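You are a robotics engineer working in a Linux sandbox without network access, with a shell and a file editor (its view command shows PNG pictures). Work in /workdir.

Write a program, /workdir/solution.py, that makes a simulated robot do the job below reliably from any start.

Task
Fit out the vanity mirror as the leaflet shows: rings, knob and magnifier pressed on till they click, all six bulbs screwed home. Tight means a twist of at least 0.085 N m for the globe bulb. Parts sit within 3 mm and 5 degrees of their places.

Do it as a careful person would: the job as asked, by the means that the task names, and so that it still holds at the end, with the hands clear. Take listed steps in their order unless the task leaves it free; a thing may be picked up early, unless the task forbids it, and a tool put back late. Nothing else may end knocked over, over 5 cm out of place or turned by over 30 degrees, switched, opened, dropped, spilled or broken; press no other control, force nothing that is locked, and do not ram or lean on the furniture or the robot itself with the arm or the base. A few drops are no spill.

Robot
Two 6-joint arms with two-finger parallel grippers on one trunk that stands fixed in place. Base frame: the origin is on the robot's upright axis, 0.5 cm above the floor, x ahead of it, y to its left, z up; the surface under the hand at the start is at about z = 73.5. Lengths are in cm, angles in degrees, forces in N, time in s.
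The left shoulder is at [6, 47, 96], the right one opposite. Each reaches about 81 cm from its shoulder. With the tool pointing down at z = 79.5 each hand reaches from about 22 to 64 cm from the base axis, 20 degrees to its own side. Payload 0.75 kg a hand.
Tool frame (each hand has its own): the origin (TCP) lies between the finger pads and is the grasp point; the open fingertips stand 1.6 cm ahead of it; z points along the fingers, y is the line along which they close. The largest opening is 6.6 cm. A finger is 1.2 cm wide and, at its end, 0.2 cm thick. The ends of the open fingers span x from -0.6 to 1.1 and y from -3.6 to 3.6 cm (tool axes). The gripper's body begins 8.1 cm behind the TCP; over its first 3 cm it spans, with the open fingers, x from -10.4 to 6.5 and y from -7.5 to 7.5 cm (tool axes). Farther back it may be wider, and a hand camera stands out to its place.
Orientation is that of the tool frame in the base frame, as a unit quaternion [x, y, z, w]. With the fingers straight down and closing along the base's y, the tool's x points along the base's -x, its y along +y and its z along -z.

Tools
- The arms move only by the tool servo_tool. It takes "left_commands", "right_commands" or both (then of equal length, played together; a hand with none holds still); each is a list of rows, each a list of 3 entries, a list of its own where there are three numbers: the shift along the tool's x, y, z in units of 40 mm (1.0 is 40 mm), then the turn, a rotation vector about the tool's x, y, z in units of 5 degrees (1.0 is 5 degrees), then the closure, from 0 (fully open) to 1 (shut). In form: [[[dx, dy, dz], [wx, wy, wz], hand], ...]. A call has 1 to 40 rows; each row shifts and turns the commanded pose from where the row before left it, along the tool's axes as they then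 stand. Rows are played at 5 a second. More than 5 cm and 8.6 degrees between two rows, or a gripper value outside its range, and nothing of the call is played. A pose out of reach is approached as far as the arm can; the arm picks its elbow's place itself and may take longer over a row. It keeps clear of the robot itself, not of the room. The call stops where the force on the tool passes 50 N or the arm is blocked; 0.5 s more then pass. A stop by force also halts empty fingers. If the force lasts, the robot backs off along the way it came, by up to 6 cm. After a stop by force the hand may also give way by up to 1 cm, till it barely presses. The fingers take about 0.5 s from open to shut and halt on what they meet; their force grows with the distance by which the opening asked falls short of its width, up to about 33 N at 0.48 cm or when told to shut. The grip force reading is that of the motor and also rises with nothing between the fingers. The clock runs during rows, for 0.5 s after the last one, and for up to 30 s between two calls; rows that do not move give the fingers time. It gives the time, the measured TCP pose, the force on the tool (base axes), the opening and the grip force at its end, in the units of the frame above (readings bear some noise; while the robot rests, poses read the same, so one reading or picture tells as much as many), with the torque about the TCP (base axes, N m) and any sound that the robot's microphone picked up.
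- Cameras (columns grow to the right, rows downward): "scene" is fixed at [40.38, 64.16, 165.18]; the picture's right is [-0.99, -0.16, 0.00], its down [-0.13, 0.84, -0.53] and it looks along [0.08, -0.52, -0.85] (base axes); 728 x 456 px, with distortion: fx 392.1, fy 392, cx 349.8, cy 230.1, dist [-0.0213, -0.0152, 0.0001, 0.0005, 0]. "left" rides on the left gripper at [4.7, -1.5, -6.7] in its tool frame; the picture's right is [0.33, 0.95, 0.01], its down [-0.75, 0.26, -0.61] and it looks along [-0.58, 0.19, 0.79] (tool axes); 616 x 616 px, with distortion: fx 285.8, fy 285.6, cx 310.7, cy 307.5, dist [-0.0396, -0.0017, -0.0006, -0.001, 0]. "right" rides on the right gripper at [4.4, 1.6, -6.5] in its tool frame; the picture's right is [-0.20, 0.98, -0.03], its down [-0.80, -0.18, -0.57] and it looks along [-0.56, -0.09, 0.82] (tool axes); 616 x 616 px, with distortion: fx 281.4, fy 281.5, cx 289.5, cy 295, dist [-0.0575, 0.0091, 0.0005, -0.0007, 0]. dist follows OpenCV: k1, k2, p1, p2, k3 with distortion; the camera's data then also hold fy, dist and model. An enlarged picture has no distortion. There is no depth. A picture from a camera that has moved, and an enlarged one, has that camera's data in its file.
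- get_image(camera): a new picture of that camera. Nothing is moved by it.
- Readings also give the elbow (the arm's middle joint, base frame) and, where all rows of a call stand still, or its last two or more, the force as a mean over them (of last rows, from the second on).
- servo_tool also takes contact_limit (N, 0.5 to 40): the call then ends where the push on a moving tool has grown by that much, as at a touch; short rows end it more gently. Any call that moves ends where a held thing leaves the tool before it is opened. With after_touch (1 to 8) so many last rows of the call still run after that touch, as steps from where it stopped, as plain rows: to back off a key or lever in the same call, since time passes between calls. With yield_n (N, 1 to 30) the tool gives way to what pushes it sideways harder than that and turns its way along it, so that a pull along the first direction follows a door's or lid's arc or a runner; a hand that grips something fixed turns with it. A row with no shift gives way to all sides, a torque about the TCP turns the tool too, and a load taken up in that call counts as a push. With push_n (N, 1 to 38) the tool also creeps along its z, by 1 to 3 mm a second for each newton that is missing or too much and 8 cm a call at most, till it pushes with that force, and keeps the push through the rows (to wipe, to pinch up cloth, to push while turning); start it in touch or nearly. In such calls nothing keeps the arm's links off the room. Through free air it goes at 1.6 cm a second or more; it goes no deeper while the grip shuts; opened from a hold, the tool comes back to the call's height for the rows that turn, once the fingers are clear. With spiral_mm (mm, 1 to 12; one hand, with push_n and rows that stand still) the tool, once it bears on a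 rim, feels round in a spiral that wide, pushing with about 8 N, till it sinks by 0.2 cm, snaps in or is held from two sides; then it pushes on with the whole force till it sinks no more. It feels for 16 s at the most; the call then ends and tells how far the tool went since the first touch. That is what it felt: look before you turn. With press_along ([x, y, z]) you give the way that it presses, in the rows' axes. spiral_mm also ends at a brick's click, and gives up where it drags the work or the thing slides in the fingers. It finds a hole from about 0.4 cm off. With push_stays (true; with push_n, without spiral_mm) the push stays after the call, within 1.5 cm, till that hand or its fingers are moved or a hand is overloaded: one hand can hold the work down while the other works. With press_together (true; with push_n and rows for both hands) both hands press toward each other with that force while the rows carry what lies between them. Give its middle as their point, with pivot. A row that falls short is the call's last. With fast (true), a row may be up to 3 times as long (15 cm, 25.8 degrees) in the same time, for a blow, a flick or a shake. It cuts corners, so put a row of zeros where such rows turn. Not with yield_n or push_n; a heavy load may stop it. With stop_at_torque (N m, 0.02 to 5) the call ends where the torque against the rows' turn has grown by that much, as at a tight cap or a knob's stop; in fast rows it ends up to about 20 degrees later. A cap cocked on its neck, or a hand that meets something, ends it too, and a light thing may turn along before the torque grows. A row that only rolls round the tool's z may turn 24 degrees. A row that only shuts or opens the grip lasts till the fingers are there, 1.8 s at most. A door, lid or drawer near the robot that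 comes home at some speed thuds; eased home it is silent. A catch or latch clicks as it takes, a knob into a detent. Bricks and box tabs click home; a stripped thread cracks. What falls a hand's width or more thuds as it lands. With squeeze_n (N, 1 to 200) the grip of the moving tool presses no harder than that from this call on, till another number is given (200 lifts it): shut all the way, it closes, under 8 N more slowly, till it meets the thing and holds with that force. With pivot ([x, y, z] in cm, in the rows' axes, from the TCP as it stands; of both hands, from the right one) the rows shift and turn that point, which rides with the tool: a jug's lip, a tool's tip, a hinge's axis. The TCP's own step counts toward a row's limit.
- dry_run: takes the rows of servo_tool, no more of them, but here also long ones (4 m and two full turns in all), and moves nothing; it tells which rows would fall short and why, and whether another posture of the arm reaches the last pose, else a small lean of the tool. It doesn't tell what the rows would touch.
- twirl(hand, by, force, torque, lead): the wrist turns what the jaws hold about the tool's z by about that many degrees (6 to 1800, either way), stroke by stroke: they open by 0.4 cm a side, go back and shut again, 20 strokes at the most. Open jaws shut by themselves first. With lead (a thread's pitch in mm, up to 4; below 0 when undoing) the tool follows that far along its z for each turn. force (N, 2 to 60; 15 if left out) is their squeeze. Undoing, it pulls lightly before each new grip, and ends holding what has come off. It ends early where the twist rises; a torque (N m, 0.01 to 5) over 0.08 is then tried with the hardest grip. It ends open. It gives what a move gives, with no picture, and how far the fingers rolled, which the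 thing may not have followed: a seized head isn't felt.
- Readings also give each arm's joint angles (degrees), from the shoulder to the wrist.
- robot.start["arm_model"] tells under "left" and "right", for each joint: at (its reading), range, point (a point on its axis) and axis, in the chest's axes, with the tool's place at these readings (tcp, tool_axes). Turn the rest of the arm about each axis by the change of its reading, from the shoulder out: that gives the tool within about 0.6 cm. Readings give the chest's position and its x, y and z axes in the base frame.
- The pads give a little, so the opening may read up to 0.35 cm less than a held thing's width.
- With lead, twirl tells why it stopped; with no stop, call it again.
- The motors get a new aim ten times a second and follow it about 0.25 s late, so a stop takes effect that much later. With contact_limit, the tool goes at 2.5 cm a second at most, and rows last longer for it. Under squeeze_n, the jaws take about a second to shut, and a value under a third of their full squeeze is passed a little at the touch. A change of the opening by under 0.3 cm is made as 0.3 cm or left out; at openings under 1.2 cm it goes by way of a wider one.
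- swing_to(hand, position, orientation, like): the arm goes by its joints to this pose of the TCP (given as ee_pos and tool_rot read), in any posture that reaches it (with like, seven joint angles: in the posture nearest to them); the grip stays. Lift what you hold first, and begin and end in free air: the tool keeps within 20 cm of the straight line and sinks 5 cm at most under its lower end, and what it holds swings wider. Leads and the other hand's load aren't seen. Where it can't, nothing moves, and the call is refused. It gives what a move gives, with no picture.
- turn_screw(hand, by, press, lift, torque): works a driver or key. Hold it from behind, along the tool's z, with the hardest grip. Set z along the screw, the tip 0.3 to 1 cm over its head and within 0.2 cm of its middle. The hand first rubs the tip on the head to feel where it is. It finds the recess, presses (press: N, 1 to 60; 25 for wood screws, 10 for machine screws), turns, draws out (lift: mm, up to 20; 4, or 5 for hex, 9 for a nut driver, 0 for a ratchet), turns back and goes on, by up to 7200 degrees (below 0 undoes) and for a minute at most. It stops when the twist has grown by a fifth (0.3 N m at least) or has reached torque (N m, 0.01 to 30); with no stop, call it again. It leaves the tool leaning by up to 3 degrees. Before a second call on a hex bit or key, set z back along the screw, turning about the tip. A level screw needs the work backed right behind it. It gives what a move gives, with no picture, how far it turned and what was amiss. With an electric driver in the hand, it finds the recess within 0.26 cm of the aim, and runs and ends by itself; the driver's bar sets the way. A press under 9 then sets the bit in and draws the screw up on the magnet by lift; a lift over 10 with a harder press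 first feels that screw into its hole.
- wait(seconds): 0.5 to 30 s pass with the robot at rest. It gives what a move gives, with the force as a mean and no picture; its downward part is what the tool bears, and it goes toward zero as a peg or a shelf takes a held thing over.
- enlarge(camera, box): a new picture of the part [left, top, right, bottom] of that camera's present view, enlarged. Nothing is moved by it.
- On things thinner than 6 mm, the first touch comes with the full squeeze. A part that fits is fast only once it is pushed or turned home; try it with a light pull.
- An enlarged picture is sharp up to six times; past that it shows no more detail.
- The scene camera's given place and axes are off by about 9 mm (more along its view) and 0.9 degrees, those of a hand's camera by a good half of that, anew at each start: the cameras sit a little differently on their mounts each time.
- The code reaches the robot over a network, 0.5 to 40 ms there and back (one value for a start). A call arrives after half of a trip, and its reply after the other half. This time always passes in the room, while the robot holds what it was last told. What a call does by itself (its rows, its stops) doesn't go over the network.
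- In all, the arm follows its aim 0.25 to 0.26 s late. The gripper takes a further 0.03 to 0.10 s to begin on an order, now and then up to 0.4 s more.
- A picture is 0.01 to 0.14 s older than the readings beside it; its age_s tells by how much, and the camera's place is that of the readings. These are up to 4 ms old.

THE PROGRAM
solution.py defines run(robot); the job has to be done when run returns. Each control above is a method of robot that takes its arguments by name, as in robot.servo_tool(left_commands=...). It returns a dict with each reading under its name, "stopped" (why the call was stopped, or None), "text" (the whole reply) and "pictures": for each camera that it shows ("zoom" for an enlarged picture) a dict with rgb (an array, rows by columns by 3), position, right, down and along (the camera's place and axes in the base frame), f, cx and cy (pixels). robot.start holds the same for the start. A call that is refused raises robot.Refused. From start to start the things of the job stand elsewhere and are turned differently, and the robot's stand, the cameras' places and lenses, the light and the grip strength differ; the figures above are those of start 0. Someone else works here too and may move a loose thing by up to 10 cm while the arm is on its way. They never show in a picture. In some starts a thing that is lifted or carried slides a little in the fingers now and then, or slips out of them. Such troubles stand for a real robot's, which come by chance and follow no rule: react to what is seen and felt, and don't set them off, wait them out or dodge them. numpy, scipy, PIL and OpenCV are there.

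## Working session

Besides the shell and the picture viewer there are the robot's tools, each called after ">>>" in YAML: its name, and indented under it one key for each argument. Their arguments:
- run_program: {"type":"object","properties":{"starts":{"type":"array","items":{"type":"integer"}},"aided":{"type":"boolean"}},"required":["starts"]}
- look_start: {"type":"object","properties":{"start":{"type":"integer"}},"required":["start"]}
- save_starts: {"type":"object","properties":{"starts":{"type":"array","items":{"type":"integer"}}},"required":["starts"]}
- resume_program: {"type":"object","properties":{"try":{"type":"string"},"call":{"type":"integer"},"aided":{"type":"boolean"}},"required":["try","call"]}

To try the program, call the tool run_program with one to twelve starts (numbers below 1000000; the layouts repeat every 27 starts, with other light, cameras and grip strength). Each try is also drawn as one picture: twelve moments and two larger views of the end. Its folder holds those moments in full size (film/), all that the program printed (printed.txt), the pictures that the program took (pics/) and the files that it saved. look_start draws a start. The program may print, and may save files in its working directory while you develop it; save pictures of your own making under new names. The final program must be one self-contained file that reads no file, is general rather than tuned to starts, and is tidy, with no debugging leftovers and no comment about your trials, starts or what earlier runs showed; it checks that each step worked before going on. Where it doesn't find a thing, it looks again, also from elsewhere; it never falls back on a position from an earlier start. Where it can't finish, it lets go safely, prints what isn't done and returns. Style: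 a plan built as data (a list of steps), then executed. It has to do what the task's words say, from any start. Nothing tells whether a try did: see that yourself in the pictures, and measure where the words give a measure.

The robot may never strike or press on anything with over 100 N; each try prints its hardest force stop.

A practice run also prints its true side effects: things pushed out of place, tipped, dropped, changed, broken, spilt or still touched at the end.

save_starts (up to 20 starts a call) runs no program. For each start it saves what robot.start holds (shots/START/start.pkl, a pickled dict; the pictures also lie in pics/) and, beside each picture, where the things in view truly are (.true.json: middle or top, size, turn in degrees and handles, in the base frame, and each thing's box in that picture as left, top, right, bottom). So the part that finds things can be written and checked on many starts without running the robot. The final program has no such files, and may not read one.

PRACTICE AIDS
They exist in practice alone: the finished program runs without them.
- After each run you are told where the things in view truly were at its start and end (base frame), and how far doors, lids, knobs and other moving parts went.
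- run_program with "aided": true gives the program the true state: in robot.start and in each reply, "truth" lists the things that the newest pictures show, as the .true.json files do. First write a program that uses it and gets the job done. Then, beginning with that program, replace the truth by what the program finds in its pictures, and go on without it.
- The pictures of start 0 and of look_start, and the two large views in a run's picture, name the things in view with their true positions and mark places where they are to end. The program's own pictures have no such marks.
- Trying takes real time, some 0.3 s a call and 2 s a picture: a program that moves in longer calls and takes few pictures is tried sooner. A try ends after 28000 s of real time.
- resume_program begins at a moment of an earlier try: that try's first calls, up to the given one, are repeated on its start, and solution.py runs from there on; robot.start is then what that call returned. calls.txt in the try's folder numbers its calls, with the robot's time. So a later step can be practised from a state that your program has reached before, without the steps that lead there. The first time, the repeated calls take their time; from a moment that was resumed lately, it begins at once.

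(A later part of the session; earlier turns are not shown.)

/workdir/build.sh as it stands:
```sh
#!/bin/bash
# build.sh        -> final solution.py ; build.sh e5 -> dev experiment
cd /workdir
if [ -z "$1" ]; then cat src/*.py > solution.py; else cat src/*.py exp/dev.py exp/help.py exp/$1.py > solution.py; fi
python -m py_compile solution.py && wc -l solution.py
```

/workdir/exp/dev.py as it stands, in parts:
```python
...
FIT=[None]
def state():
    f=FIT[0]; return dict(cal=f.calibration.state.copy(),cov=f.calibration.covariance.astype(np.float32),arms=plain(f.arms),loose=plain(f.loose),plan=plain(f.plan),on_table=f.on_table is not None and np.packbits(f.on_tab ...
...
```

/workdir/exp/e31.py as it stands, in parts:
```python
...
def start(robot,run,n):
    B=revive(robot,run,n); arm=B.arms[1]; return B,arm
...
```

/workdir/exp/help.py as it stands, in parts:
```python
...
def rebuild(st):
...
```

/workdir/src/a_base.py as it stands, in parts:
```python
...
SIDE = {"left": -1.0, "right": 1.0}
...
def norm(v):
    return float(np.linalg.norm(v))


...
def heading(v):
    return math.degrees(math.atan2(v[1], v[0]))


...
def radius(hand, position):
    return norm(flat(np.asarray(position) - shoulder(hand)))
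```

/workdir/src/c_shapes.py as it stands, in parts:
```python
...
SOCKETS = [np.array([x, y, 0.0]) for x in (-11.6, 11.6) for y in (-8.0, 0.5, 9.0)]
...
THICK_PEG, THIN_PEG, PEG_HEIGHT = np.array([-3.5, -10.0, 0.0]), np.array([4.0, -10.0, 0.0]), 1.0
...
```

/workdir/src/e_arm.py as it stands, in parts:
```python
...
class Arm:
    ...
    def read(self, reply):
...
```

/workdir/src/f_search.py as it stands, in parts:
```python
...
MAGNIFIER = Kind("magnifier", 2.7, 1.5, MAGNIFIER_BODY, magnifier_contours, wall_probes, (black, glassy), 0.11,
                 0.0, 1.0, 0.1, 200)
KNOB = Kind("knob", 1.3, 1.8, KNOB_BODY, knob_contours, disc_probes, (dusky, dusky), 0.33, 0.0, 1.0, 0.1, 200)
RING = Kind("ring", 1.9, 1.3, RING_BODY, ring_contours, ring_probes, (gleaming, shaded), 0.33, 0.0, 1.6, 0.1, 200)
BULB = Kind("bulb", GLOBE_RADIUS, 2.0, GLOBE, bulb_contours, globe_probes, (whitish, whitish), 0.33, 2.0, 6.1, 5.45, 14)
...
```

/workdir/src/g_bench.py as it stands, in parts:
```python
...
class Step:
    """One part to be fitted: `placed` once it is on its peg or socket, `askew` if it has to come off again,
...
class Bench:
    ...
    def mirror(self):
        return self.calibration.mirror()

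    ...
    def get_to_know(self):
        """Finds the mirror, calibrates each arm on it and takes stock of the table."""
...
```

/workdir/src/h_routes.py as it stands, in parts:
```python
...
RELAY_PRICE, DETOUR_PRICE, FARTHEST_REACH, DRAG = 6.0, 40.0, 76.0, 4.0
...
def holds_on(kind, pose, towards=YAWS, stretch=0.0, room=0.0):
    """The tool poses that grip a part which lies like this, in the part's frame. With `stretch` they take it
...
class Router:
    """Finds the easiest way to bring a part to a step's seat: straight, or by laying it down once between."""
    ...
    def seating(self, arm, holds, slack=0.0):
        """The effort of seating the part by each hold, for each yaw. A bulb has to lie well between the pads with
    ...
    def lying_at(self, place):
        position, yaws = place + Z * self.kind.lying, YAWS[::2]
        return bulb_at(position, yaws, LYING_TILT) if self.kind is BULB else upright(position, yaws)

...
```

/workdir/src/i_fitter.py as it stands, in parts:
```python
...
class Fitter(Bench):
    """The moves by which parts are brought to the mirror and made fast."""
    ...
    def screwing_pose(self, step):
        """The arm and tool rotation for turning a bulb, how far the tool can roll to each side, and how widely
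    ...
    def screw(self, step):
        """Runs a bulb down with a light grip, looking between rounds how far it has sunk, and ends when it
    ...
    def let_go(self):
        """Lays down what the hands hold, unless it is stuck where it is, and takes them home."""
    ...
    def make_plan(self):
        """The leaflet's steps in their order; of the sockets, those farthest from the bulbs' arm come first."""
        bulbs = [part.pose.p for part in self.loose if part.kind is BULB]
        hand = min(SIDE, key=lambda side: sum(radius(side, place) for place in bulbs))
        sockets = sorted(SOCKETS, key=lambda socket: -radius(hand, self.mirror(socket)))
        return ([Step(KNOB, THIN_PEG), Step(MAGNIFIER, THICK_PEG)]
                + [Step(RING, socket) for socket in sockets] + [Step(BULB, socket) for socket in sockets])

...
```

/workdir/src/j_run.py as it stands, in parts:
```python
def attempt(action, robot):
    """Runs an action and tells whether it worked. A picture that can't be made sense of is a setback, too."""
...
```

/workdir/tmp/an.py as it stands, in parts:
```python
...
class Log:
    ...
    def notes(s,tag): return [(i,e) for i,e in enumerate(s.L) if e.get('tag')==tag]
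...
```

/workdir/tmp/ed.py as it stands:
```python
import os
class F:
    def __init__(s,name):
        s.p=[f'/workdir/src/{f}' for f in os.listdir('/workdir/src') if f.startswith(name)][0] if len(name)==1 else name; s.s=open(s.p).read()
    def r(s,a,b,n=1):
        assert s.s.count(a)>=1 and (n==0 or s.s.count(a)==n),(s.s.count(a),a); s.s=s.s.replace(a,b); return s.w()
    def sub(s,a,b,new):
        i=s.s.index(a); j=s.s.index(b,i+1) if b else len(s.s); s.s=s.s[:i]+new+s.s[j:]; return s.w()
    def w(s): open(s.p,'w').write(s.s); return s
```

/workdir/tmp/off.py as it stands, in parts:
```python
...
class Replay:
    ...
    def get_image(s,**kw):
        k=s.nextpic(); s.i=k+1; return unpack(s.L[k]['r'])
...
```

```bash
cd /workdir && python - <<'E'
exec(open('/workdir/tmp/ed.py').read())
F('i').r('''        """The leaflet's steps in their order; of the sockets, those farthest from the bulbs' arm come first."""
''','''        """The leaflet's steps in their order. Of the sockets, those that both arms can hardly reach come first,
        then those farthest from the bulbs' arm, so that no fitted bulb stands in the way."""
''').r('''        sockets = sorted(SOCKETS, key=lambda socket: -radius(hand, self.mirror(socket)))
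''','''        sockets = sorted(SOCKETS, key=lambda socket: -radius(hand, self.mirror(socket)))
        sockets.sort(key=lambda socket: min(radius(side, self.mirror(socket)) for side in SIDE) < EASY_REACH)
''')
F('h').r('''RELAY_PRICE, DETOUR_PRICE, FARTHEST_REACH, DRAG = 6.0, 40.0, 76.0, 4.0
''','''RELAY_PRICE, DETOUR_PRICE = 6.0, 40.0
EASY_REACH, FARTHEST_REACH, DRAG = 68.0, 76.0, 4.0
''')
E
./build.sh; cat > tmp/sp3.py <<'E'
NOSHOW=1
exec(open('/workdir/tmp/an.py').read())
import gc
runs={}
for d in sorted(glob.glob('/workdir/runs/0[3456]*/log.pkl')):
    r=d.split('/')[-2]
    if r[:3] in('032','035','037','038','046','047','048','057','058','063') and r!='063_start462': runs[int(r.split('start')[1])%27]=r
for lay in sorted(runs)[int(sys.argv[1])::2]:
    G=Log(runs[lay]); e=G.notes('>carry_out')[0][1]; del G; gc.collect()
    B=rebuild(e['state']); old=[tuple(s.seat[:2]) for s in B.plan[8:]]; B.plan=B.make_plan(); new=[tuple(s.seat[:2]) for s in B.plan[8:]]; m0=B.calibration.state[44:48].copy()
    B.loose=[]
    bad=[];worst=[]
    for k,st in enumerate(B.plan):
        w=0
        for ang in range(0,360,60):
            B.calibration.state[44:48]=m0+np.r_[2.5*math.cos(math.radians(ang)),2.5*math.sin(math.radians(ang)),0,0]
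            R=Router(B,st); holds=holds_on(st.kind,R.lying_at(np.zeros(3))[0])
            if st.kind is not BULB: holds=holds[:9]
            c=min(R.seating(a,holds).min() for a in B.arms); w=max(w,c)
            if not np.isfinite(c): bad.append((k,st.kind.name,'seat',ang))
            if st.kind is BULB:
                st.placed=True
                try: B.screwing_pose(st)
                except Trouble: bad.append((k,'screw',ang))
                st.placed=False
        st.placed=st.done=True; worst.append(round(float(w)) if np.isfinite(w) else 99)
    B.calibration.state[44:48]=m0
    print(lay,runs[lay],'CHANGED'*(old!=new),[round(min(radius(h,B.mirror(s.seat)) for h in SIDE)) for s in B.plan[:8]],worst,bad,flush=True)
E
export OMP_NUM_THREADS=1; (timeout 560 python tmp/sp3.py 0 > tmp/sp3a.txt 2>&1 &); timeout 560 python tmp/sp3.py 1 > tmp/sp3b.txt 2>&1; sleep 15; cat tmp/sp3a.txt tmp/sp3b.txt | sort -n
```

```text
2211 solution.py
0 057_start405  [56, 51, 67, 62, 66, 58, 58, 50] [1, 0, 2, 1, 3, 1, 1, 1, 1, 1, 2, 1, 1, 1] []
1 063_start460  [70, 73, 66, 60, 54, 65, 57, 50] [5, 9, 2, 1, 1, 2, 1, 1, 1, 1, 1, 2, 1, 1] []
2 057_start407  [53, 47, 62, 56, 51, 58, 51, 43] [1, 0, 1, 1, 1, 1, 1, 1, 1, 1, 1, 1, 1, 1] []
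3 063_start489 CHANGED [48, 54, 69, 56, 49, 43, 62, 55] [1, 0, 3, 1, 1, 1, 1, 1, 2, 1, 1, 1, 1, 1] []
4 063_start490  [55, 52, 64, 57, 51, 59, 53, 47] [1, 0, 2, 1, 1, 1, 1, 1, 1, 1, 1, 1, 1, 1] []
5 057_start410  [61, 56, 65, 59, 54, 50, 43, 36] [1, 0, 2, 1, 1, 1, 1, 1, 2, 2, 1, 1, 2, 1] []
6 058_start438  [54, 50, 64, 57, 50, 56, 50, 44] [1, 0, 2, 1, 1, 1, 1, 1, 1, 1, 1, 1, 1, 1] []
7 058_start412 CHANGED [52, 57, 69, 61, 54, 47, 62, 55] [1, 0, 3, 1, 1, 1, 1, 1, 2, 1, 1, 1, 1, 1] []
8 063_start467  [53, 47, 66, 59, 53, 55, 49, 42] [1, 0, 2, 1, 1, 1, 1, 1, 1, 1, 1, 1, 1, 1] []
9 058_start414  [55, 54, 62, 56, 50, 63, 56, 49] [1, 0, 2, 1, 1, 2, 1, 1, 1, 1, 1, 1, 1, 1] []
10 046_start361  [52, 51, 57, 51, 46, 60, 53, 46] [1, 0, 1, 1, 1, 1, 1, 1, 1, 1, 1, 1, 1, 1] []
11 063_start470  [49, 56, 56, 50, 44, 66, 59, 53] [1, 0, 1, 1, 1, 2, 1, 1, 1, 1, 1, 2, 1, 1] []
12 058_start417  [43, 48, 56, 48, 40, 62, 58, 54] [1, 0, 1, 1, 1, 1, 1, 1, 1, 1, 1, 1, 1, 1] []
13 047_start364  [51, 54, 58, 52, 46, 63, 56, 49] [1, 0, 1, 1, 1, 2, 1, 1, 1, 1, 1, 1, 1, 1] []
14 047_start365  [55, 51, 62, 56, 50, 60, 53, 46] [1, 0, 1, 1, 1, 1, 1, 1, 1, 1, 1, 1, 1, 1] []
15 058_start447 CHANGED [58, 63, 71, 60, 65, 43, 50, 54] [1, 1, 6, 1, 3, 1, 1, 1, 3, 2, 3, 1, 1, 1] []
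16 047_start367  [44, 51, 51, 45, 39, 63, 57, 51] [1, 0, 1, 1, 1, 1, 1, 1, 1, 1, 1, 1, 1, 1] []
17 047_start368  [53, 55, 58, 52, 47, 66, 58, 51] [1, 0, 1, 1, 1, 2, 1, 1, 1, 1, 1, 2, 1, 1] []
18 047_start369  [53, 48, 61, 54, 48, 53, 47, 42] [1, 0, 1, 1, 1, 1, 1, 1, 1, 1, 1, 1, 1, 1] []
19 063_start478  [55, 52, 61, 55, 49, 62, 55, 48] [1, 0, 1, 1, 1, 1, 1, 1, 1, 1, 1, 1, 1, 1] []
20 047_start371  [50, 52, 54, 48, 44, 62, 55, 48] [1, 0, 1, 1, 1, 1, 1, 1, 1, 1, 1, 2, 1, 1] []
21 058_start426 CHANGED [59, 54, 72, 71, 66, 51, 57, 51] [1, 0, 12, 4, 2, 1, 1, 1, 3, 3, 1, 1, 1, 1] []
22 063_start481  [53, 58, 60, 65, 43, 65, 50, 51] [1, 0, 1, 2, 1, 2, 1, 1, 1, 3, 1, 1, 2, 1] []
23 057_start401  [50, 56, 70, 69, 64, 53, 53, 46] [1, 0, 3, 3, 1, 1, 1, 1, 2, 2, 1, 1, 1, 1] []
24 063_start483  [49, 56, 56, 50, 44, 64, 57, 51] [1, 0, 1, 1, 1, 2, 1, 1, 1, 1, 1, 1, 1, 1] []
25 057_start403  [46, 52, 51, 45, 40, 61, 54, 49] [1, 0, 1, 1, 1, 1, 1, 1, 1, 1, 1, 1, 1, 1] []
```

```bash
cd /workdir && python - <<'E'
exec(open('/workdir/tmp/ed.py').read())
F('h').r('= 68.0, 76.0, 4.0','= 70.0, 76.0, 4.0')
E
./build.sh; tail -1 tmp/sp3a.txt; cp solution.py bak/solution_ctx12b.py; rm -rf bak/src_ctx12b; cp -r src bak/src_ctx12b; md5sum solution.py; pkill -f sp3.py; true
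```

```text
2211 solution.py
26 057_start404  [47, 53, 51, 45, 41, 62, 55, 49] [1, 0, 1, 1, 1, 1, 1, 1, 1, 1, 1, 1, 1, 1] []
a23b3efe1ed4c7c221c15a886d410391  solution.py
```

>>> run_program:
  starts: [561,588,615,555,582,563,568,545,547,548,570,551]

```text
start 561: the program ran to its end; ended at 2292 s after 1296 calls; force stops 0; side effects: none; picture: runs/067_start561/film.png
truly, at the start (base frame, cm): vanity mirror middle [50.9, -2.1, 75.8], turned -8.0 degrees; trim ring middle [30.8, -22.7, 74.4], turned 22.0 degrees; trim ring middle [45.2, -36.7, 74.4], turned 76.0 degrees; trim ring middle [61.4, -27.3, 74.4], turned 29.0 degrees; trim ring middle [51.5, -42.6, 74.4], turned 95.0 degrees; trim ring middle [67.7, -35.6, 74.4], turned -56.0 degrees; trim ring middle [34.8, -39.8, 74.4], turned 6.0 degrees; globe bulb middle [62.9, 31.7, 75.3], turned 69.0 degrees; globe bulb middle [35.6, 32.8, 75.3], turned -23.0 degrees; globe bulb middle [64.5, 20.3, 75.4], turned 53.0 degrees; globe bulb middle [59.0, 16.8, 75.3], turned -87.0 degrees; globe bulb middle [56.5, 40.2, 75.3], turned -87.0 degrees; globe bulb middle [32.0, 20.4, 75.4], turned 92.0 degrees; dimmer knob middle [40.1, -27.8, 74.6], turned -58.0 degrees; magnifying mirror middle [55.3, -26.7, 74.5], turned 105.0 degrees; bulb rack middle [49.0, 25.8, 74.8], turned -96.0 degrees
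truly, at the end (base frame, cm): vanity mirror middle [50.3, -2.6, 75.8], turned -12.0 degrees; trim ring middle [37.3, -8.0, 77.0], turned 91.0 degrees; trim ring middle [63.5, 3.8, 77.0], turned 40.0 degrees; trim ring middle [60.0, -12.8, 77.0], turned 41.0 degrees; trim ring middle [61.8, -4.5, 77.0], turned 0.0 degrees; trim ring middle [40.8, 8.6, 77.0], turned -32.0 degrees; trim ring middle [39.1, 0.3, 77.0], turned -73.0 degrees; globe bulb middle [37.3, -8.0, 79.6], turned 72.0 degrees; globe bulb middle [63.5, 3.8, 79.6], turned 43.0 degrees; globe bulb middle [40.8, 8.6, 79.6], turned -16.0 degrees; globe bulb middle [39.1, 0.3, 79.6], turned 82.0 degrees; globe bulb middle [60.0, -12.8, 79.6], turned 178.0 degrees; globe bulb middle [61.8, -4.5, 79.6], turned 72.0 degrees; dimmer knob middle [52.2, -13.2, 77.2], turned -122.0 degrees; magnifying mirror middle [44.8, -11.7, 77.1], turned -49.0 degrees; bulb rack middle [49.0, 25.8, 74.8], turned -96.0 degrees
Setback: no knob lies where it can be taken
Setback: the magnifier is no longer where it was
The mirror is fitted out.

start 588: the program ran to its end; ended at 2299 s after 1286 calls; force stops 0; side effects: none; picture: runs/067_start588/film.png
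truly, at the start (base frame, cm): vanity mirror middle [50.9, -2.1, 75.8], turned -8.0 degrees; trim ring middle [30.8, -22.7, 74.4], turned 22.0 degrees; trim ring middle [45.2, -36.7, 74.4], turned 76.0 degrees; trim ring middle [61.4, -27.3, 74.4], turned 29.0 degrees; trim ring middle [51.5, -42.6, 74.4], turned 95.0 degrees; trim ring middle [67.7, -35.6, 74.4], turned -56.0 degrees; trim ring middle [34.8, -39.8, 74.4], turned 6.0 degrees; globe bulb middle [62.9, 31.7, 75.3], turned 70.0 degrees; globe bulb middle [35.6, 32.8, 75.3], turned -23.0 degrees; globe bulb middle [64.5, 20.3, 75.3], turned 53.0 degrees; globe bulb middle [59.1, 16.8, 75.3], turned -87.0 degrees; globe bulb middle [56.5, 40.2, 75.4], turned -87.0 degrees; globe bulb middle [32.1, 20.4, 75.3], turned 92.0 degrees; dimmer knob middle [40.1, -27.8, 74.6], turned -58.0 degrees; magnifying mirror middle [55.3, -26.6, 74.5], turned 105.0 degrees; bulb rack middle [49.0, 25.8, 74.8], turned -96.0 degrees
truly, at the end (base frame, cm): vanity mirror middle [49.9, -3.5, 75.8], turned -16.0 degrees; trim ring middle [61.2, -6.2, 77.0], turned -110.0 degrees; trim ring middle [36.6, -8.0, 77.0], turned 160.0 degrees; trim ring middle [58.9, -14.4, 77.0], turned 34.0 degrees; trim ring middle [63.5, 1.9, 77.0], turned 87.0 degrees; trim ring middle [41.2, 8.3, 77.0], turned -35.0 degrees; trim ring middle [38.9, 0.1, 77.0], turned -77.0 degrees; globe bulb middle [58.9, -14.4, 79.6], turned 179.0 degrees; globe bulb middle [63.5, 1.9, 79.6], turned 44.0 degrees; globe bulb middle [38.9, 0.1, 79.6], turned 103.0 degrees; globe bulb middle [41.2, 8.3, 79.6], turned -31.0 degrees; globe bulb middle [36.6, -8.0, 79.6], turned 90.0 degrees; globe bulb middle [61.2, -6.2, 79.6], turned 53.0 degrees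; dimmer knob middle [51.0, -14.3, 77.2], turned 160.0 degrees; magnifying mirror middle [43.8, -12.2, 77.1], turned 22.0 degrees; bulb rack middle [49.0, 25.8, 74.8], turned -96.0 degrees
Setback: the bulb sits badly in the fingers
The mirror is fitted out.

start 615: the program ran to its end; ended at 2202 s after 1195 calls; force stops 0; side effects: none; picture: runs/067_start615/film.png
truly, at the start (base frame, cm): vanity mirror middle [50.9, -2.1, 75.8], turned -8.0 degrees; trim ring middle [30.8, -22.7, 74.4], turned 22.0 degrees; trim ring middle [45.2, -36.7, 74.4], turned 76.0 degrees; trim ring middle [61.4, -27.3, 74.4], turned 29.0 degrees; trim ring middle [51.5, -42.6, 74.4], turned 95.0 degrees; trim ring middle [67.7, -35.6, 74.4], turned -56.0 degrees; trim ring middle [34.8, -39.8, 74.4], turned 6.0 degrees; globe bulb middle [62.8, 31.7, 75.4], turned 69.0 degrees; globe bulb middle [35.6, 32.9, 75.4], turned -23.0 degrees; globe bulb middle [64.4, 20.4, 75.4], turned 53.0 degrees; globe bulb middle [59.0, 16.6, 75.3], turned -84.0 degrees; globe bulb middle [56.7, 40.2, 75.4], turned -87.0 degrees; globe bulb middle [31.7, 20.4, 75.4], turned 92.0 degrees; dimmer knob middle [40.1, -27.8, 74.6], turned -58.0 degrees; magnifying mirror middle [55.3, -26.7, 74.5], turned 105.0 degrees; bulb rack middle [49.0, 25.8, 74.8], turned -96.0 degrees
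truly, at the end (base frame, cm): vanity mirror middle [50.0, -1.6, 75.8], turned -9.0 degrees; trim ring middle [61.5, -3.0, 77.0], turned -113.0 degrees; trim ring middle [37.3, -7.6, 77.0], turned -85.0 degrees; trim ring middle [60.1, -11.4, 77.0], turned 43.0 degrees; trim ring middle [62.9, 5.4, 77.0], turned 94.0 degrees; trim ring middle [40.0, 9.2, 77.0], turned -27.0 degrees; trim ring middle [38.6, 0.8, 77.0], turned -85.0 degrees; globe bulb middle [37.3, -7.6, 79.6], turned 59.0 degrees; globe bulb middle [62.9, 5.4, 79.6], turned 42.0 degrees; globe bulb middle [38.6, 0.8, 79.6], turned 102.0 degrees; globe bulb middle [40.0, 9.2, 79.6], turned -31.0 degrees; globe bulb middle [60.1, -11.4, 79.6], turned 178.0 degrees; globe bulb middle [61.5, -3.0, 79.7], turned -159.0 degrees; dimmer knob middle [52.3, -12.1, 77.2], turned -74.0 degrees; magnifying mirror middle [44.9, -10.9, 77.1], turned -32.0 degrees; bulb rack middle [48.9, 25.8, 74.8], turned -96.0 degrees
The mirror is fitted out.

start 555: the program ran to its end; ended at 1960 s after 1089 calls; force stops 0; side effects: none; picture: runs/067_start555/film.png
truly, at the start (base frame, cm): vanity mirror middle [47.4, -6.7, 75.4], turned 176.0 degrees; trim ring middle [39.9, -32.4, 74.0], turned -167.0 degrees; trim ring middle [45.8, -28.8, 74.0], turned -120.0 degrees; trim ring middle [62.5, -29.6, 74.0], turned -7.0 degrees; trim ring middle [38.1, -38.0, 74.0], turned -120.0 degrees; trim ring middle [54.0, -27.6, 74.0], turned -108.0 degrees; trim ring middle [54.7, -35.3, 74.0], turned 46.0 degrees; globe bulb middle [39.3, 12.4, 74.8], turned -104.0 degrees; globe bulb middle [51.3, 13.8, 74.8], turned -133.0 degrees; globe bulb middle [29.4, 20.7, 74.9], turned -144.0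 degrees; globe bulb middle [39.3, 20.3, 75.4], turned 64.0 degrees; globe bulb middle [44.3, 41.2, 74.9], turned -137.0 degrees; globe bulb middle [66.0, 34.2, 74.8], turned 130.0 degrees; dimmer knob middle [30.2, -29.4, 74.2], turned 162.0 degrees; magnifying mirror middle [46.1, -38.8, 74.1], turned -13.0 degrees; bulb rack middle [47.3, 27.5, 74.4], turned -93.0 degrees
truly, at the end (base frame, cm): vanity mirror middle [46.5, -7.4, 75.4], turned 171.0 degrees; trim ring middle [35.0, -6.0, 76.6], turned -157.0 degrees; trim ring middle [33.6, -14.4, 76.6], turned -81.0 degrees; trim ring middle [57.9, -9.8, 76.6], turned 34.0 degrees; trim ring middle [36.4, 2.4, 76.6], turned -125.0 degrees; trim ring middle [56.5, -18.1, 76.6], turned 57.0 degrees; trim ring middle [59.3, -1.4, 76.6], turned -48.0 degrees; globe bulb middle [33.6, -14.4, 79.2], turned 57.0 degrees; globe bulb middle [35.0, -6.0, 79.2], turned 89.0 degrees; globe bulb middle [56.5, -18.1, 79.2], turned -148.0 degrees; globe bulb middle [36.4, 2.4, 79.2], turned -15.0 degrees; globe bulb middle [59.3, -1.4, 79.2], turned 24.0 degrees; globe bulb middle [57.9, -9.8, 79.2], turned 90.0 degrees; dimmer knob middle [44.2, 3.1, 76.8], turned 36.0 degrees; magnifying mirror middle [51.6, 1.9, 76.7], turned 171.0 degrees; bulb rack middle [47.3, 27.5, 74.4], turned -94.0 degrees
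The mirror is fitted out.

start 582: the program ran to its end; ended at 2193 s after 1208 calls; force stops 0; side effects: none; picture: runs/067_start582/film.png
truly, at the start (base frame, cm): vanity mirror middle [47.4, -6.7, 75.4], turned 176.0 degrees; trim ring middle [39.9, -32.4, 74.0], turned -167.0 degrees; trim ring middle [45.8, -28.8, 74.0], turned -120.0 degrees; trim ring middle [62.5, -29.6, 74.0], turned -7.0 degrees; trim ring middle [38.1, -38.0, 74.0], turned -120.0 degrees; trim ring middle [54.0, -27.6, 74.0], turned -108.0 degrees; trim ring middle [54.7, -35.3, 74.0], turned 46.0 degrees; globe bulb middle [38.9, 12.5, 74.9], turned -104.0 degrees; globe bulb middle [51.1, 14.0, 74.9], turned -133.0 degrees; globe bulb middle [30.2, 20.8, 74.8], turned -120.0 degrees; globe bulb middle [39.3, 20.3, 75.4], turned 64.0 degrees; globe bulb middle [44.0, 41.5, 74.9], turned -137.0 degrees; globe bulb middle [66.2, 34.3, 74.9], turned 130.0 degrees; dimmer knob middle [30.2, -29.4, 74.2], turned 162.0 degrees; magnifying mirror middle [46.1, -38.8, 74.1], turned -13.0 degrees; bulb rack middle [47.3, 27.5, 74.4], turned -93.0 degrees
truly, at the end (base frame, cm): vanity mirror middle [46.6, -6.1, 75.4], turned 176.0 degrees; trim ring middle [35.0, -5.9, 76.6], turned 131.0 degrees; trim ring middle [34.4, -14.3, 76.6], turned 45.0 degrees; trim ring middle [58.2, -7.4, 76.6], turned 18.0 degrees; trim ring middle [35.6, 2.6, 76.6], turned -165.0 degrees; trim ring middle [57.6, -15.9, 76.6], turned 69.0 degrees; trim ring middle [58.7, 1.0, 76.6], turned -45.0 degrees; globe bulb middle [34.4, -14.3, 79.2], turned 53.0 degrees; globe bulb middle [58.2, -7.4, 79.2], turned 88.0 degrees; globe bulb middle [57.6, -15.9, 79.2], turned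 -125.0 degrees; globe bulb middle [35.6, 2.6, 79.2], turned 90.0 degrees; globe bulb middle [58.7, 1.0, 79.2], turned 15.0 degrees; globe bulb middle [35.0, -5.9, 79.2], turned 107.0 degrees; dimmer knob middle [43.3, 4.1, 76.8], turned 28.0 degrees; magnifying mirror middle [50.8, 3.6, 76.7], turned -177.0 degrees; bulb rack middle [47.3, 27.5, 74.4], turned -94.0 degrees
Setback: the left arm cannot reach that far
The mirror is fitted out.

start 563: the program ran to its end; ended at 2139 s after 1174 calls; force stops 0; side effects: none; picture: runs/067_start563/film.png
truly, at the start (base frame, cm): vanity mirror middle [48.3, 4.7, 75.7], turned -179.0 degrees; trim ring middle [65.6, -25.0, 74.2], turned 138.0 degrees; trim ring middle [50.1, -40.7, 74.2], turned -125.0 degrees; trim ring middle [52.1, -19.8, 74.2], turned 132.0 degrees; trim ring middle [43.5, -22.6, 74.2], turned -7.0 degrees; trim ring middle [71.0, -18.8, 74.2], turned 18.0 degrees; trim ring middle [60.6, -33.0, 74.2], turned 46.0 degrees; globe bulb middle [62.4, 25.8, 75.2], turned 55.0 degrees; globe bulb middle [45.0, 36.0, 76.7], turned 31.0 degrees; globe bulb middle [32.0, 31.6, 75.1], turned -97.0 degrees; globe bulb middle [44.5, 25.7, 77.3], turned 160.0 degrees; globe bulb middle [35.8, 37.8, 75.1], turned 149.0 degrees; globe bulb middle [62.6, 35.1, 75.1], turned 32.0 degrees; dimmer knob middle [46.2, -32.4, 74.4], turned -95.0 degrees; magnifying mirror middle [57.8, -25.4, 74.3], turned -33.0 degrees; bulb rack middle [44.8, 29.2, 74.6], turned -94.0 degrees
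truly, at the end (base frame, cm): vanity mirror middle [48.0, 4.3, 75.7], turned 175.0 degrees; trim ring middle [36.4, 4.7, 76.8], turned 177.0 degrees; trim ring middle [58.8, -5.7, 76.8], turned 50.0 degrees; trim ring middle [60.2, 11.3, 76.8], turned 95.0 degrees; trim ring middle [59.5, 2.8, 76.8], turned -41.0 degrees; trim ring middle [37.1, 13.2, 76.8], turned 46.0 degrees; trim ring middle [35.7, -3.7, 76.8], turned -82.0 degrees; globe bulb middle [35.7, -3.7, 79.5], turned 70.0 degrees; globe bulb middle [58.8, -5.7, 79.5], turned 91.0 degrees; globe bulb middle [36.4, 4.7, 79.5], turned 135.0 degrees; globe bulb middle [59.5, 2.8, 79.5], turned -83.0 degrees; globe bulb middle [37.1, 13.2, 79.5], turned -18.0 degrees; globe bulb middle [60.2, 11.3, 79.5], turned -1.0 degrees; dimmer knob middle [44.8, 14.6, 77.1], turned -115.0 degrees; magnifying mirror middle [52.3, 14.0, 76.9], turned -129.0 degrees; bulb rack middle [44.9, 29.2, 74.6], turned -94.0 degrees
The mirror is fitted out.

start 568: the program ran to its end; ended at 2041 s after 1134 calls; force stops 0; side effects: none; picture: runs/067_start568/film.png
truly, at the start (base frame, cm): 
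truly, at the end (base frame, cm): vanity mirror middle [52.3, 1.8, 76.7], turned 81.0 degrees; trim ring middle [41.7, -8.3, 77.9], turned 79.0 degrees; trim ring middle [45.2, 14.6, 77.9], turned -134.0 degrees; trim ring middle [50.1, -9.6, 77.9], turned -34.0 degrees; trim ring middle [62.0, 12.1, 77.9], turned 4.0 degrees; trim ring middle [58.5, -10.9, 77.9], turned -155.0 degrees; trim ring middle [53.6, 13.3, 77.9], turned -114.0 degrees; globe bulb middle [50.1, -9.6, 80.5], turned 57.0 degrees; globe bulb middle [45.2, 14.6, 80.5], turned -29.0 degrees; globe bulb middle [53.6, 13.3, 80.5], turned -14.0 degrees; globe bulb middle [41.7, -8.3, 80.5], turned 87.0 degrees; globe bulb middle [62.0, 12.1, 80.5], turned 14.0 degrees; globe bulb middle [58.5, -10.9, 80.5], turned 160.0 degrees; dimmer knob middle [62.8, 4.3, 78.1], turned 43.0 degrees; magnifying mirror middle [61.7, -3.2, 78.0], turned 15.0 degrees; bulb rack middle [46.6, 31.1, 75.7], turned 88.0 degrees
Setback: the ring is no longer where it was
The mirror is fitted out.

start 545: the program ran to its end; ended at 1769 s after 1001 calls; force stops 0; side effects: none; picture: runs/067_start545/film.png
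truly, at the start (base frame, cm): vanity mirror middle [43.3, 13.4, 77.0], turned 5.0 degrees; trim ring middle [56.1, -9.0, 75.5], turned 125.0 degrees; trim ring middle [49.4, -20.0, 75.5], turned -72.0 degrees; trim ring middle [43.6, -22.4, 75.5], turned 108.0 degrees; trim ring middle [39.5, -15.9, 75.5], turned -101.0 degrees; trim ring middle [56.8, -17.2, 75.5], turned 20.0 degrees; trim ring middle [62.6, -28.1, 75.5], turned 81.0 degrees; globe bulb middle [27.6, 36.8, 76.5], turned -155.0 degrees; globe bulb middle [28.9, 53.4, 76.4], turned 122.0 degrees; globe bulb middle [65.0, 38.1, 76.5], turned -147.0 degrees; globe bulb middle [37.5, 30.9, 76.5], turned -102.0 degrees; globe bulb middle [45.0, 53.8, 76.4], turned -49.0 degrees; globe bulb middle [65.1, 31.6, 76.4], turned 144.0 degrees; dimmer knob middle [46.6, -28.7, 75.7], turned -113.0 degrees; magnifying mirror middle [40.8, -4.6, 75.6], turned -50.0 degrees; bulb rack middle [42.6, 39.6, 75.9], turned -89.0 degrees
truly, at the end (base frame, cm): vanity mirror middle [42.2, 14.1, 77.0], turned 2.0 degrees; trim ring middle [30.5, 14.1, 78.1], turned 154.0 degrees; trim ring middle [53.4, 23.6, 78.1], turned -139.0 degrees; trim ring middle [53.7, 15.1, 78.1], turned 81.0 degrees; trim ring middle [54.1, 6.6, 78.1], turned 27.0 degrees; trim ring middle [30.9, 5.6, 78.1], turned -28.0 degrees; trim ring middle [30.2, 22.6, 78.1], turned 49.0 degrees; globe bulb middle [30.9, 5.6, 80.8], turned 135.0 degrees; globe bulb middle [54.1, 6.6, 80.8], turned 101.0 degrees; globe bulb middle [53.7, 15.1, 80.8], turned 71.0 degrees; globe bulb middle [30.2, 22.6, 80.8], turned -29.0 degrees; globe bulb middle [53.4, 23.6, 80.8], turned -15.0 degrees; globe bulb middle [30.5, 14.1, 80.8], turned 135.0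 degrees; dimmer knob middle [46.6, 4.3, 78.4], turned 51.0 degrees; magnifying mirror middle [39.1, 3.9, 78.2], turned 98.0 degrees; bulb rack middle [42.6, 39.6, 75.9], turned -89.0 degrees
The mirror is fitted out.

start 547: the program ran to its end; ended at 1781 s after 986 calls; force stops 0; side effects: none; picture: runs/067_start547/film.png
truly, at the start (base frame, cm): 
truly, at the end (base frame, cm): 
The mirror is fitted out.

start 548: the program ran to its end; ended at 1821 s after 1051 calls; force stops 0; side effects: none; picture: runs/067_start548/film.png
truly, at the start (base frame, cm): vanity mirror middle [45.7, 7.4, 76.9], turned -87.0 degrees; trim ring middle [69.3, -22.5, 75.5], turned 160.0 degrees; trim ring middle [50.0, -16.1, 75.5], turned 26.0 degrees; trim ring middle [37.2, -13.8, 75.5], turned 145.0 degrees; trim ring middle [63.8, -19.9, 75.5], turned -163.0 degrees; trim ring middle [46.0, -30.9, 75.5], turned 158.0 degrees; trim ring middle [32.7, -27.9, 75.5], turned -20.0 degrees; globe bulb middle [68.5, 33.4, 76.4], turned 12.0 degrees; globe bulb middle [29.5, 27.2, 76.4], turned 115.0 degrees; globe bulb middle [35.1, 52.4, 76.3], turned 87.0 degrees; globe bulb middle [58.6, 47.4, 76.4], turned -69.0 degrees; globe bulb middle [31.1, 38.4, 76.4], turned -8.0 degrees; globe bulb middle [29.4, 43.8, 76.4], turned 137.0 degrees; dimmer knob middle [28.3, 5.5, 75.7], turned -116.0 degrees; magnifying mirror middle [64.1, 6.6, 75.6], turned -77.0 degrees; bulb rack middle [44.1, 35.9, 75.9], turned -89.0 degrees
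truly, at the end (base frame, cm): vanity mirror middle [45.1, 7.1, 76.9], turned -88.0 degrees; trim ring middle [36.7, 18.4, 78.1], turned -142.0 degrees; trim ring middle [46.0, -4.5, 78.1], turned -79.0 degrees; trim ring middle [37.5, -4.8, 78.1], turned 115.0 degrees; trim ring middle [45.2, 18.7, 78.1], turned -104.0 degrees; trim ring middle [54.5, -4.2, 78.1], turned 38.0 degrees; trim ring middle [53.7, 19.0, 78.1], turned 129.0 degrees; globe bulb middle [45.2, 18.7, 80.7], turned 0.0 degrees; globe bulb middle [37.5, -4.8, 80.7], turned 106.0 degrees; globe bulb middle [54.5, -4.2, 80.7], turned 43.0 degrees; globe bulb middle [53.7, 19.0, 80.7], turned 2.0 degrees; globe bulb middle [36.7, 18.4, 80.7], turned -13.0 degrees; globe bulb middle [46.0, -4.5, 80.7], turned 89.0 degrees; dimmer knob middle [35.2, 2.8, 78.3], turned -58.0 degrees; magnifying mirror middle [35.0, 10.3, 78.2], turned -5.0 degrees; bulb rack middle [44.1, 35.9, 75.9], turned -89.0 degrees
The mirror is fitted out.

start 570: the program ran to its end; ended at 1917 s after 1107 calls; force stops 0; side effects: none; picture: runs/067_start570/film.png
truly, at the start (base frame, cm): vanity mirror middle [48.3, -8.1, 76.1], turned -97.0 degrees; trim ring middle [40.7, -26.0, 74.6], turned 63.0 degrees; trim ring middle [32.6, -28.9, 74.6], turned -176.0 degrees; trim ring middle [56.5, -27.7, 74.6], turned -94.0 degrees; trim ring middle [39.5, -46.1, 74.6], turned -30.0 degrees; trim ring middle [66.0, -24.1, 74.6], turned -138.0 degrees; trim ring middle [63.3, -34.0, 74.6], turned -143.0 degrees; globe bulb middle [68.7, 9.6, 75.6], turned 170.0 degrees; globe bulb middle [75.6, 21.7, 75.6], turned -152.0 degrees; globe bulb middle [45.8, 36.4, 75.6], turned -74.0 degrees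; globe bulb middle [34.7, 22.9, 75.6], turned 66.0 degrees; globe bulb middle [40.3, 11.9, 75.6], turned -101.0 degrees; globe bulb middle [63.2, 14.9, 75.6], turned 166.0 degrees; dimmer knob middle [58.9, -36.0, 74.8], turned -62.0 degrees; magnifying mirror middle [56.2, -43.2, 74.7], turned -129.0 degrees; bulb rack middle [52.1, 20.9, 75.0], turned -94.0 degrees
truly, at the end (base frame, cm): vanity mirror middle [47.5, -7.8, 76.1], turned -96.0 degrees; trim ring middle [55.2, -20.3, 77.2], turned 65.0 degrees; trim ring middle [49.2, 3.7, 77.2], turned 79.0 degrees; trim ring middle [46.7, -19.4, 77.2], turned -152.0 degrees; trim ring middle [57.7, 2.8, 77.2], turned 122.0 degrees; trim ring middle [40.8, 4.6, 77.2], turned -157.0 degrees; trim ring middle [38.3, -18.4, 77.2], turned -62.0 degrees; globe bulb middle [46.7, -19.4, 79.8], turned -144.0 degrees; globe bulb middle [40.8, 4.6, 79.8], turned -16.0 degrees; globe bulb middle [38.3, -18.4, 79.8], turned 47.0 degrees; globe bulb middle [55.2, -20.3, 79.8], turned -152.0 degrees; globe bulb middle [57.7, 2.8, 79.9], turned 73.0 degrees; globe bulb middle [49.2, 3.7, 79.8], turned -12.0 degrees; dimmer knob middle [37.1, -10.7, 77.4], turned 148.0 degrees; magnifying mirror middle [37.9, -3.2, 77.3], turned -177.0 degrees; bulb rack middle [52.0, 20.9, 75.0], turned -94.0 degrees
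Setback: it found no way there; nothing moved
Setback: it found no way there; nothing moved
Setback: a hand is still full
Setback: it found no way there; nothing moved
Setback: a hand is still full
The mirror is fitted out.

start 551: the program ran to its end; ended at 1584 s after 905 calls; force stops 0; side effects: none; picture: runs/067_start551/film.png
truly, at the start (base frame, cm): 
truly, at the end (base frame, cm): 
The mirror is fitted out.
```

```bash
cd /workdir; md5sum solution.py bak/solution_ctx12b.py; cat exp/e34.py; cat tmp/tw.py; tail -3 runs/067_start615/calls.txt runs/067_start570/calls.txt 2>/dev/null; tail -n 2 runs/067_start615/calls.txt; tail -n 2 runs/067_start570/calls.txt; grep -v "servo_tool$\|get_image$\|swing_to$" runs/067_start570/calls.txt | head; ls shots | head -40 | tr '\n' ' '; head -c 900 shots/21/pics/*scene.true.json
```

```text
a23b3efe1ed4c7c221c15a886d410391  solution.py
a23b3efe1ed4c7c221c15a886d410391  bak/solution_ctx12b.py
def main(robot):
    B=revive(robot,'058_start417',527); B.recover()
    step=[s for s in B.plan if not s.done][0]
    for _ in range(3):
        print([(p.kind.name,p.pose.p) for p in B.loose if p.kind is RING],B.leaflet.p)
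        if attempt(lambda:B.carry_out(step),robot): print('done'); break
        attempt(B.recover,robot)
    B.let_go()
NOSHOW=1
exec(open('/workdir/tmp/an.py').read())
T=[];A=[]
for d in sorted(sum((glob.glob(f'/workdir/runs/{r}_*') for r in sys.argv[1:]),[])):
    G=Log(d)
    for i,e in G.notes('<screw'):
        t=next(x for x in G.L[i::-1] if x.get('tag')=='<tighten'); R=next(x for x in G.L[i::-1] if x.get('tag')=='<screwing_pose')['result'][1]; h=next(x for x in G.L[i::-1] if x.get('tag')=='<bulb_height')
        T.append((-R[2,2]*t['result'],h['result']))
print(len(T),np.percentile(T,[0,5,50,95,100],axis=0).T.round(3).tolist())
1194 2200.7 s servo_tool
1195 2201.8 s servo_tool
1103 1915.5 s servo_tool
1104 1916.6 s servo_tool
0 1 10 104 11 111 12 13 138 14 15 16 17 18 19 2 20 21 22 23 24 25 26 3 4 5 54 57 6 66 7 77 8 81 84 9 93 {"time_s": 0.0, "things": [{"name": "vanity mirror", "centre": [50.9, -2.1, 75.8], "size": [30.0, 27.0, 4.2], "yaw": -8.0, "tilt": 0, "foot_top_z": [73.7, 77.9], "box": [240, 199, 369, 295]}, {"name": "trim ring", "centre": [30.8, -22.7, 74.4], "size": [3.8, 3.6, 1.3], "yaw": 22.0, "tilt": 0, "foot_top_z": [73.7, 75.0], "box": [387, 221, 399, 232]}, {"name": "trim ring", "centre": [45.2, -36.7, 74.4], "size": [3.8, 3.6, 1.3], "yaw": 76.0, "tilt": 0, "foot_top_z": [73.7, 75.0], "box": [369, 179, 381, 190]}, {"name": "trim ring", "centre": [61.4, -27.3, 74.4], "size": [3.8, 3.6, 1.3], "yaw": 29.0, "tilt": 0, "foot_top_z": [73.7, 75.0], "box": [315, 179, 319, 188]}, {"name": "trim ring", "centre": [51.5, -42.6, 74.4], "size": [3.8, 3.6, 1.3], "yaw": 95.0, "tilt": 0, "foot_top_z": [73.7, 75.0], "box": [362, 164, 373, 172]}, {"name": "trim ring", "centre": [67.7, -35.6, 74.4], "size": [3.8, 3
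```

```bash
cd /workdir && cat > exp/e40.py <<'E'
def main(robot):
    r=robot.wait(seconds=0.5); start=dict(r); start['arm_model']={h:{'at':r[h+'_joint angles']} for h in SIDE}
    start['pictures']={h:robot.get_image(camera=h)['pictures'][h] for h in SIDE}; robot.start=start
    B=Fitter(robot); FIT[0]=B
    B.plan=[Step(k,s,True,True) for k,s in [(KNOB,THIN_PEG),(MAGNIFIER,THICK_PEG)]+[(RING,s) for s in SOCKETS]+[(BULB,s) for s in SOCKETS]]
    B.get_to_know()
    at=np.array([61.5,-3.0] if abs(heading(B.mirror.R[:,0]))<45 else [57.7,2.8])
    step=min((s for s in B.plan if s.kind is BULB),key=lambda s:norm(B.mirror(s.seat)[:2]-at))
    def show():
        T=sum((robot.get_image(camera=c).get('truth') or [] for c in ('scene','left','right')),[])
        print([(t['name'],t['centre'],t['yaw'],t.get('foot_top_z')) for t in T if t['name']=='vanity mirror'][:1],[(t['centre'],t['yaw'],t.get('foot_top_z')) for t in T if 'globe' in t['name'] and norm(np.array(t['centre'][:2])-at)<3][:1])
        print('   others',{(tuple(t['centre']),tuple(t.get('foot_top_z'))) for t in T if 'globe' in t['name']})
    show()
    for _ in range(2):
        attempt(lambda:B.screw(step),robot); show()
    B.let_go()
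E
./build.sh e40
```

```text
2308 solution.py
```

>>> resume_program:
  try: "067_start615"
  call: 1195
  aided: true

```text
start 615: the program ran to its end; ended at 2388 s after 135 calls; force stops 0; side effects: none; picture: runs/068_start615/film.png
truly, at the start (base frame, cm): vanity mirror middle [50.9, -2.1, 75.8], turned -8.0 degrees; trim ring middle [30.8, -22.7, 74.4], turned 22.0 degrees; trim ring middle [45.2, -36.7, 74.4], turned 76.0 degrees; trim ring middle [61.4, -27.3, 74.4], turned 29.0 degrees; trim ring middle [51.5, -42.6, 74.4], turned 95.0 degrees; trim ring middle [67.7, -35.6, 74.4], turned -56.0 degrees; trim ring middle [34.8, -39.8, 74.4], turned 6.0 degrees; globe bulb middle [62.8, 31.7, 75.4], turned 69.0 degrees; globe bulb middle [35.6, 32.9, 75.4], turned -23.0 degrees; globe bulb middle [64.4, 20.4, 75.4], turned 53.0 degrees; globe bulb middle [59.0, 16.6, 75.3], turned -84.0 degrees; globe bulb middle [56.7, 40.2, 75.4], turned -87.0 degrees; globe bulb middle [31.7, 20.4, 75.4], turned 92.0 degrees; dimmer knob middle [40.1, -27.8, 74.6], turned -58.0 degrees; magnifying mirror middle [55.3, -26.7, 74.5], turned 105.0 degrees; bulb rack middle [49.0, 25.8, 74.8], turned -96.0 degrees
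truly, at the end (base frame, cm): vanity mirror middle [50.0, -1.7, 75.8], turned -10.0 degrees; trim ring middle [61.6, -3.2, 77.0], turned -114.0 degrees; trim ring middle [37.2, -7.6, 77.0], turned -86.0 degrees; trim ring middle [60.1, -11.6, 77.0], turned 42.0 degrees; globe bulb middle [37.2, -7.6, 79.6], turned 59.0 degrees; globe bulb middle [63.0, 5.2, 79.6], turned 41.0 degrees; globe bulb middle [60.1, -11.6, 79.6], turned 177.0 degrees; globe bulb middle [61.6, -3.2, 79.6], turned 148.0 degrees; dimmer knob middle [52.3, -12.2, 77.2], turned -75.0 degrees; magnifying mirror middle [44.9, -10.9, 77.1], turned -33.0 degrees; bulb rack middle [48.9, 25.8, 74.8], turned -96.0 degrees
[('vanity mirror', [50.0, -1.6, 75.8], -9.0, [73.7, 77.9])] [([61.5, -3.0, 79.7], -159.0, [76.4, 82.9])]
   others {((60.1, -11.4, 79.6), (76.4, 82.9)), ((61.5, -3.0, 79.7), (76.4, 82.9)), ((38.6, 0.8, 79.6), (76.4, 82.9)), ((40.0, 9.2, 79.6), (76.4, 82.9)), ((37.3, -7.6, 79.6), (76.4, 82.9)), ((62.9, 5.4, 79.6), (76.4, 82.9))}
[('vanity mirror', [50.0, -1.6, 75.8], -10.0, [73.7, 77.9])] [([61.5, -3.0, 79.7], -176.0, [76.4, 82.9])]
   others {((61.5, -3.0, 79.7), (76.4, 82.9)), ((37.3, -7.6, 79.6), (76.4, 82.9)), ((60.1, -11.4, 79.6), (76.4, 82.9)), ((62.9, 5.4, 79.6), (76.4, 82.9))}
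[('vanity mirror', [50.0, -1.7, 75.8], -10.0, [73.7, 77.9])] [([61.6, -3.2, 79.6], 148.0, [76.4, 82.9])]
   others {((37.2, -7.6, 79.6), (76.4, 82.9)), ((63.0, 5.2, 79.6), (76.4, 82.9)), ((60.1, -11.6, 79.6), (76.4, 82.9)), ((61.6, -3.2, 79.6), (76.4, 82.9))}
calls 135 pics 43 t 2388 cpu 15
```

>>> resume_program:
  try: "067_start570"
  call: 1104
  aided: true

```text
start 570: the program ran to its end; ended at 2134 s after 133 calls; force stops 0; side effects: none; picture: runs/069_start570/film.png
truly, at the start (base frame, cm): vanity mirror middle [48.3, -8.1, 76.1], turned -97.0 degrees; trim ring middle [40.7, -26.0, 74.6], turned 63.0 degrees; trim ring middle [32.6, -28.9, 74.6], turned -176.0 degrees; trim ring middle [56.5, -27.7, 74.6], turned -94.0 degrees; trim ring middle [39.5, -46.1, 74.6], turned -30.0 degrees; trim ring middle [66.0, -24.1, 74.6], turned -138.0 degrees; trim ring middle [63.3, -34.0, 74.6], turned -143.0 degrees; globe bulb middle [68.7, 9.6, 75.6], turned 170.0 degrees; globe bulb middle [75.6, 21.7, 75.6], turned -152.0 degrees; globe bulb middle [45.8, 36.4, 75.6], turned -74.0 degrees; globe bulb middle [34.7, 22.9, 75.6], turned 66.0 degrees; globe bulb middle [40.3, 11.9, 75.6], turned -101.0 degrees; globe bulb middle [63.2, 14.9, 75.6], turned 166.0 degrees; dimmer knob middle [58.9, -36.0, 74.8], turned -62.0 degrees; magnifying mirror middle [56.2, -43.2, 74.7], turned -129.0 degrees; bulb rack middle [52.1, 20.9, 75.0], turned -94.0 degrees
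truly, at the end (base frame, cm): vanity mirror middle [47.0, -7.7, 76.1], turned -95.0 degrees; trim ring middle [55.1, -20.0, 77.2], turned 66.0 degrees; trim ring middle [48.5, 3.9, 77.2], turned 80.0 degrees; trim ring middle [46.6, -19.3, 77.2], turned -151.0 degrees; trim ring middle [57.0, 3.2, 77.2], turned 124.0 degrees; trim ring middle [40.0, 4.6, 77.2], turned -156.0 degrees; trim ring middle [38.1, -18.6, 77.2], turned -61.0 degrees; globe bulb middle [46.6, -19.3, 79.8], turned -162.0 degrees; globe bulb middle [38.1, -18.6, 79.8], turned 50.0 degrees; globe bulb middle [55.1, -20.0, 79.8], turned -150.0 degrees; globe bulb middle [57.0, 3.2, 79.8], turned 30.0 degrees; globe bulb middle [42.3, -4.4, 78.2], turned -21.0 degrees; dimmer knob middle [36.8, -10.8, 77.4], turned 150.0 degrees; magnifying mirror middle [37.4, -3.3, 77.3], turned -176.0 degrees; bulb rack middle [52.0, 20.9, 75.0], turned -94.0 degrees; folded pink t-shirt middle [58.0, 82.2, 77.0], turned -93.0 degrees
[('vanity mirror', [47.2, -7.9, 76.1], -96.0, [74.0, 78.2])] [([57.3, 2.8, 79.9], 45.0, [76.6, 83.1])]
   others {((55.1, -20.3, 79.8), (76.6, 83.1)), ((46.6, -19.4, 79.8), (76.6, 83.1)), ((38.1, -18.6, 79.8), (76.6, 83.1)), ((42.5, -4.6, 78.2), (74.9, 81.4)), ((57.3, 2.8, 79.9), (76.6, 83.1))}
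[('vanity mirror', [47.1, -7.7, 76.1], -95.0, [74.0, 78.2])] [([57.0, 3.1, 79.8], 30.0, [76.6, 83.1])]
   others {((42.3, -4.4, 78.2), (74.9, 81.4)), ((57.0, 3.1, 79.8), (76.6, 83.1)), ((55.1, -20.0, 79.8), (76.6, 83.1)), ((38.1, -18.6, 79.8), (76.6, 83.1)), ((46.6, -19.3, 79.8), (76.6, 83.1))}
[('vanity mirror', [47.0, -7.7, 76.1], -95.0, [74.0, 78.2])] [([57.0, 3.2, 79.8], 30.0, [76.6, 83.1])]
   others {((42.3, -4.4, 78.2), (74.9, 81.4)), ((57.0, 3.2, 79.8), (76.6, 83.1)), ((55.1, -20.0, 79.8), (76.6, 83.1)), ((38.1, -18.6, 79.8), (76.6, 83.1)), ((46.6, -19.3, 79.8), (76.6, 83.1))}
calls 133 pics 43 t 2134 cpu 13
```

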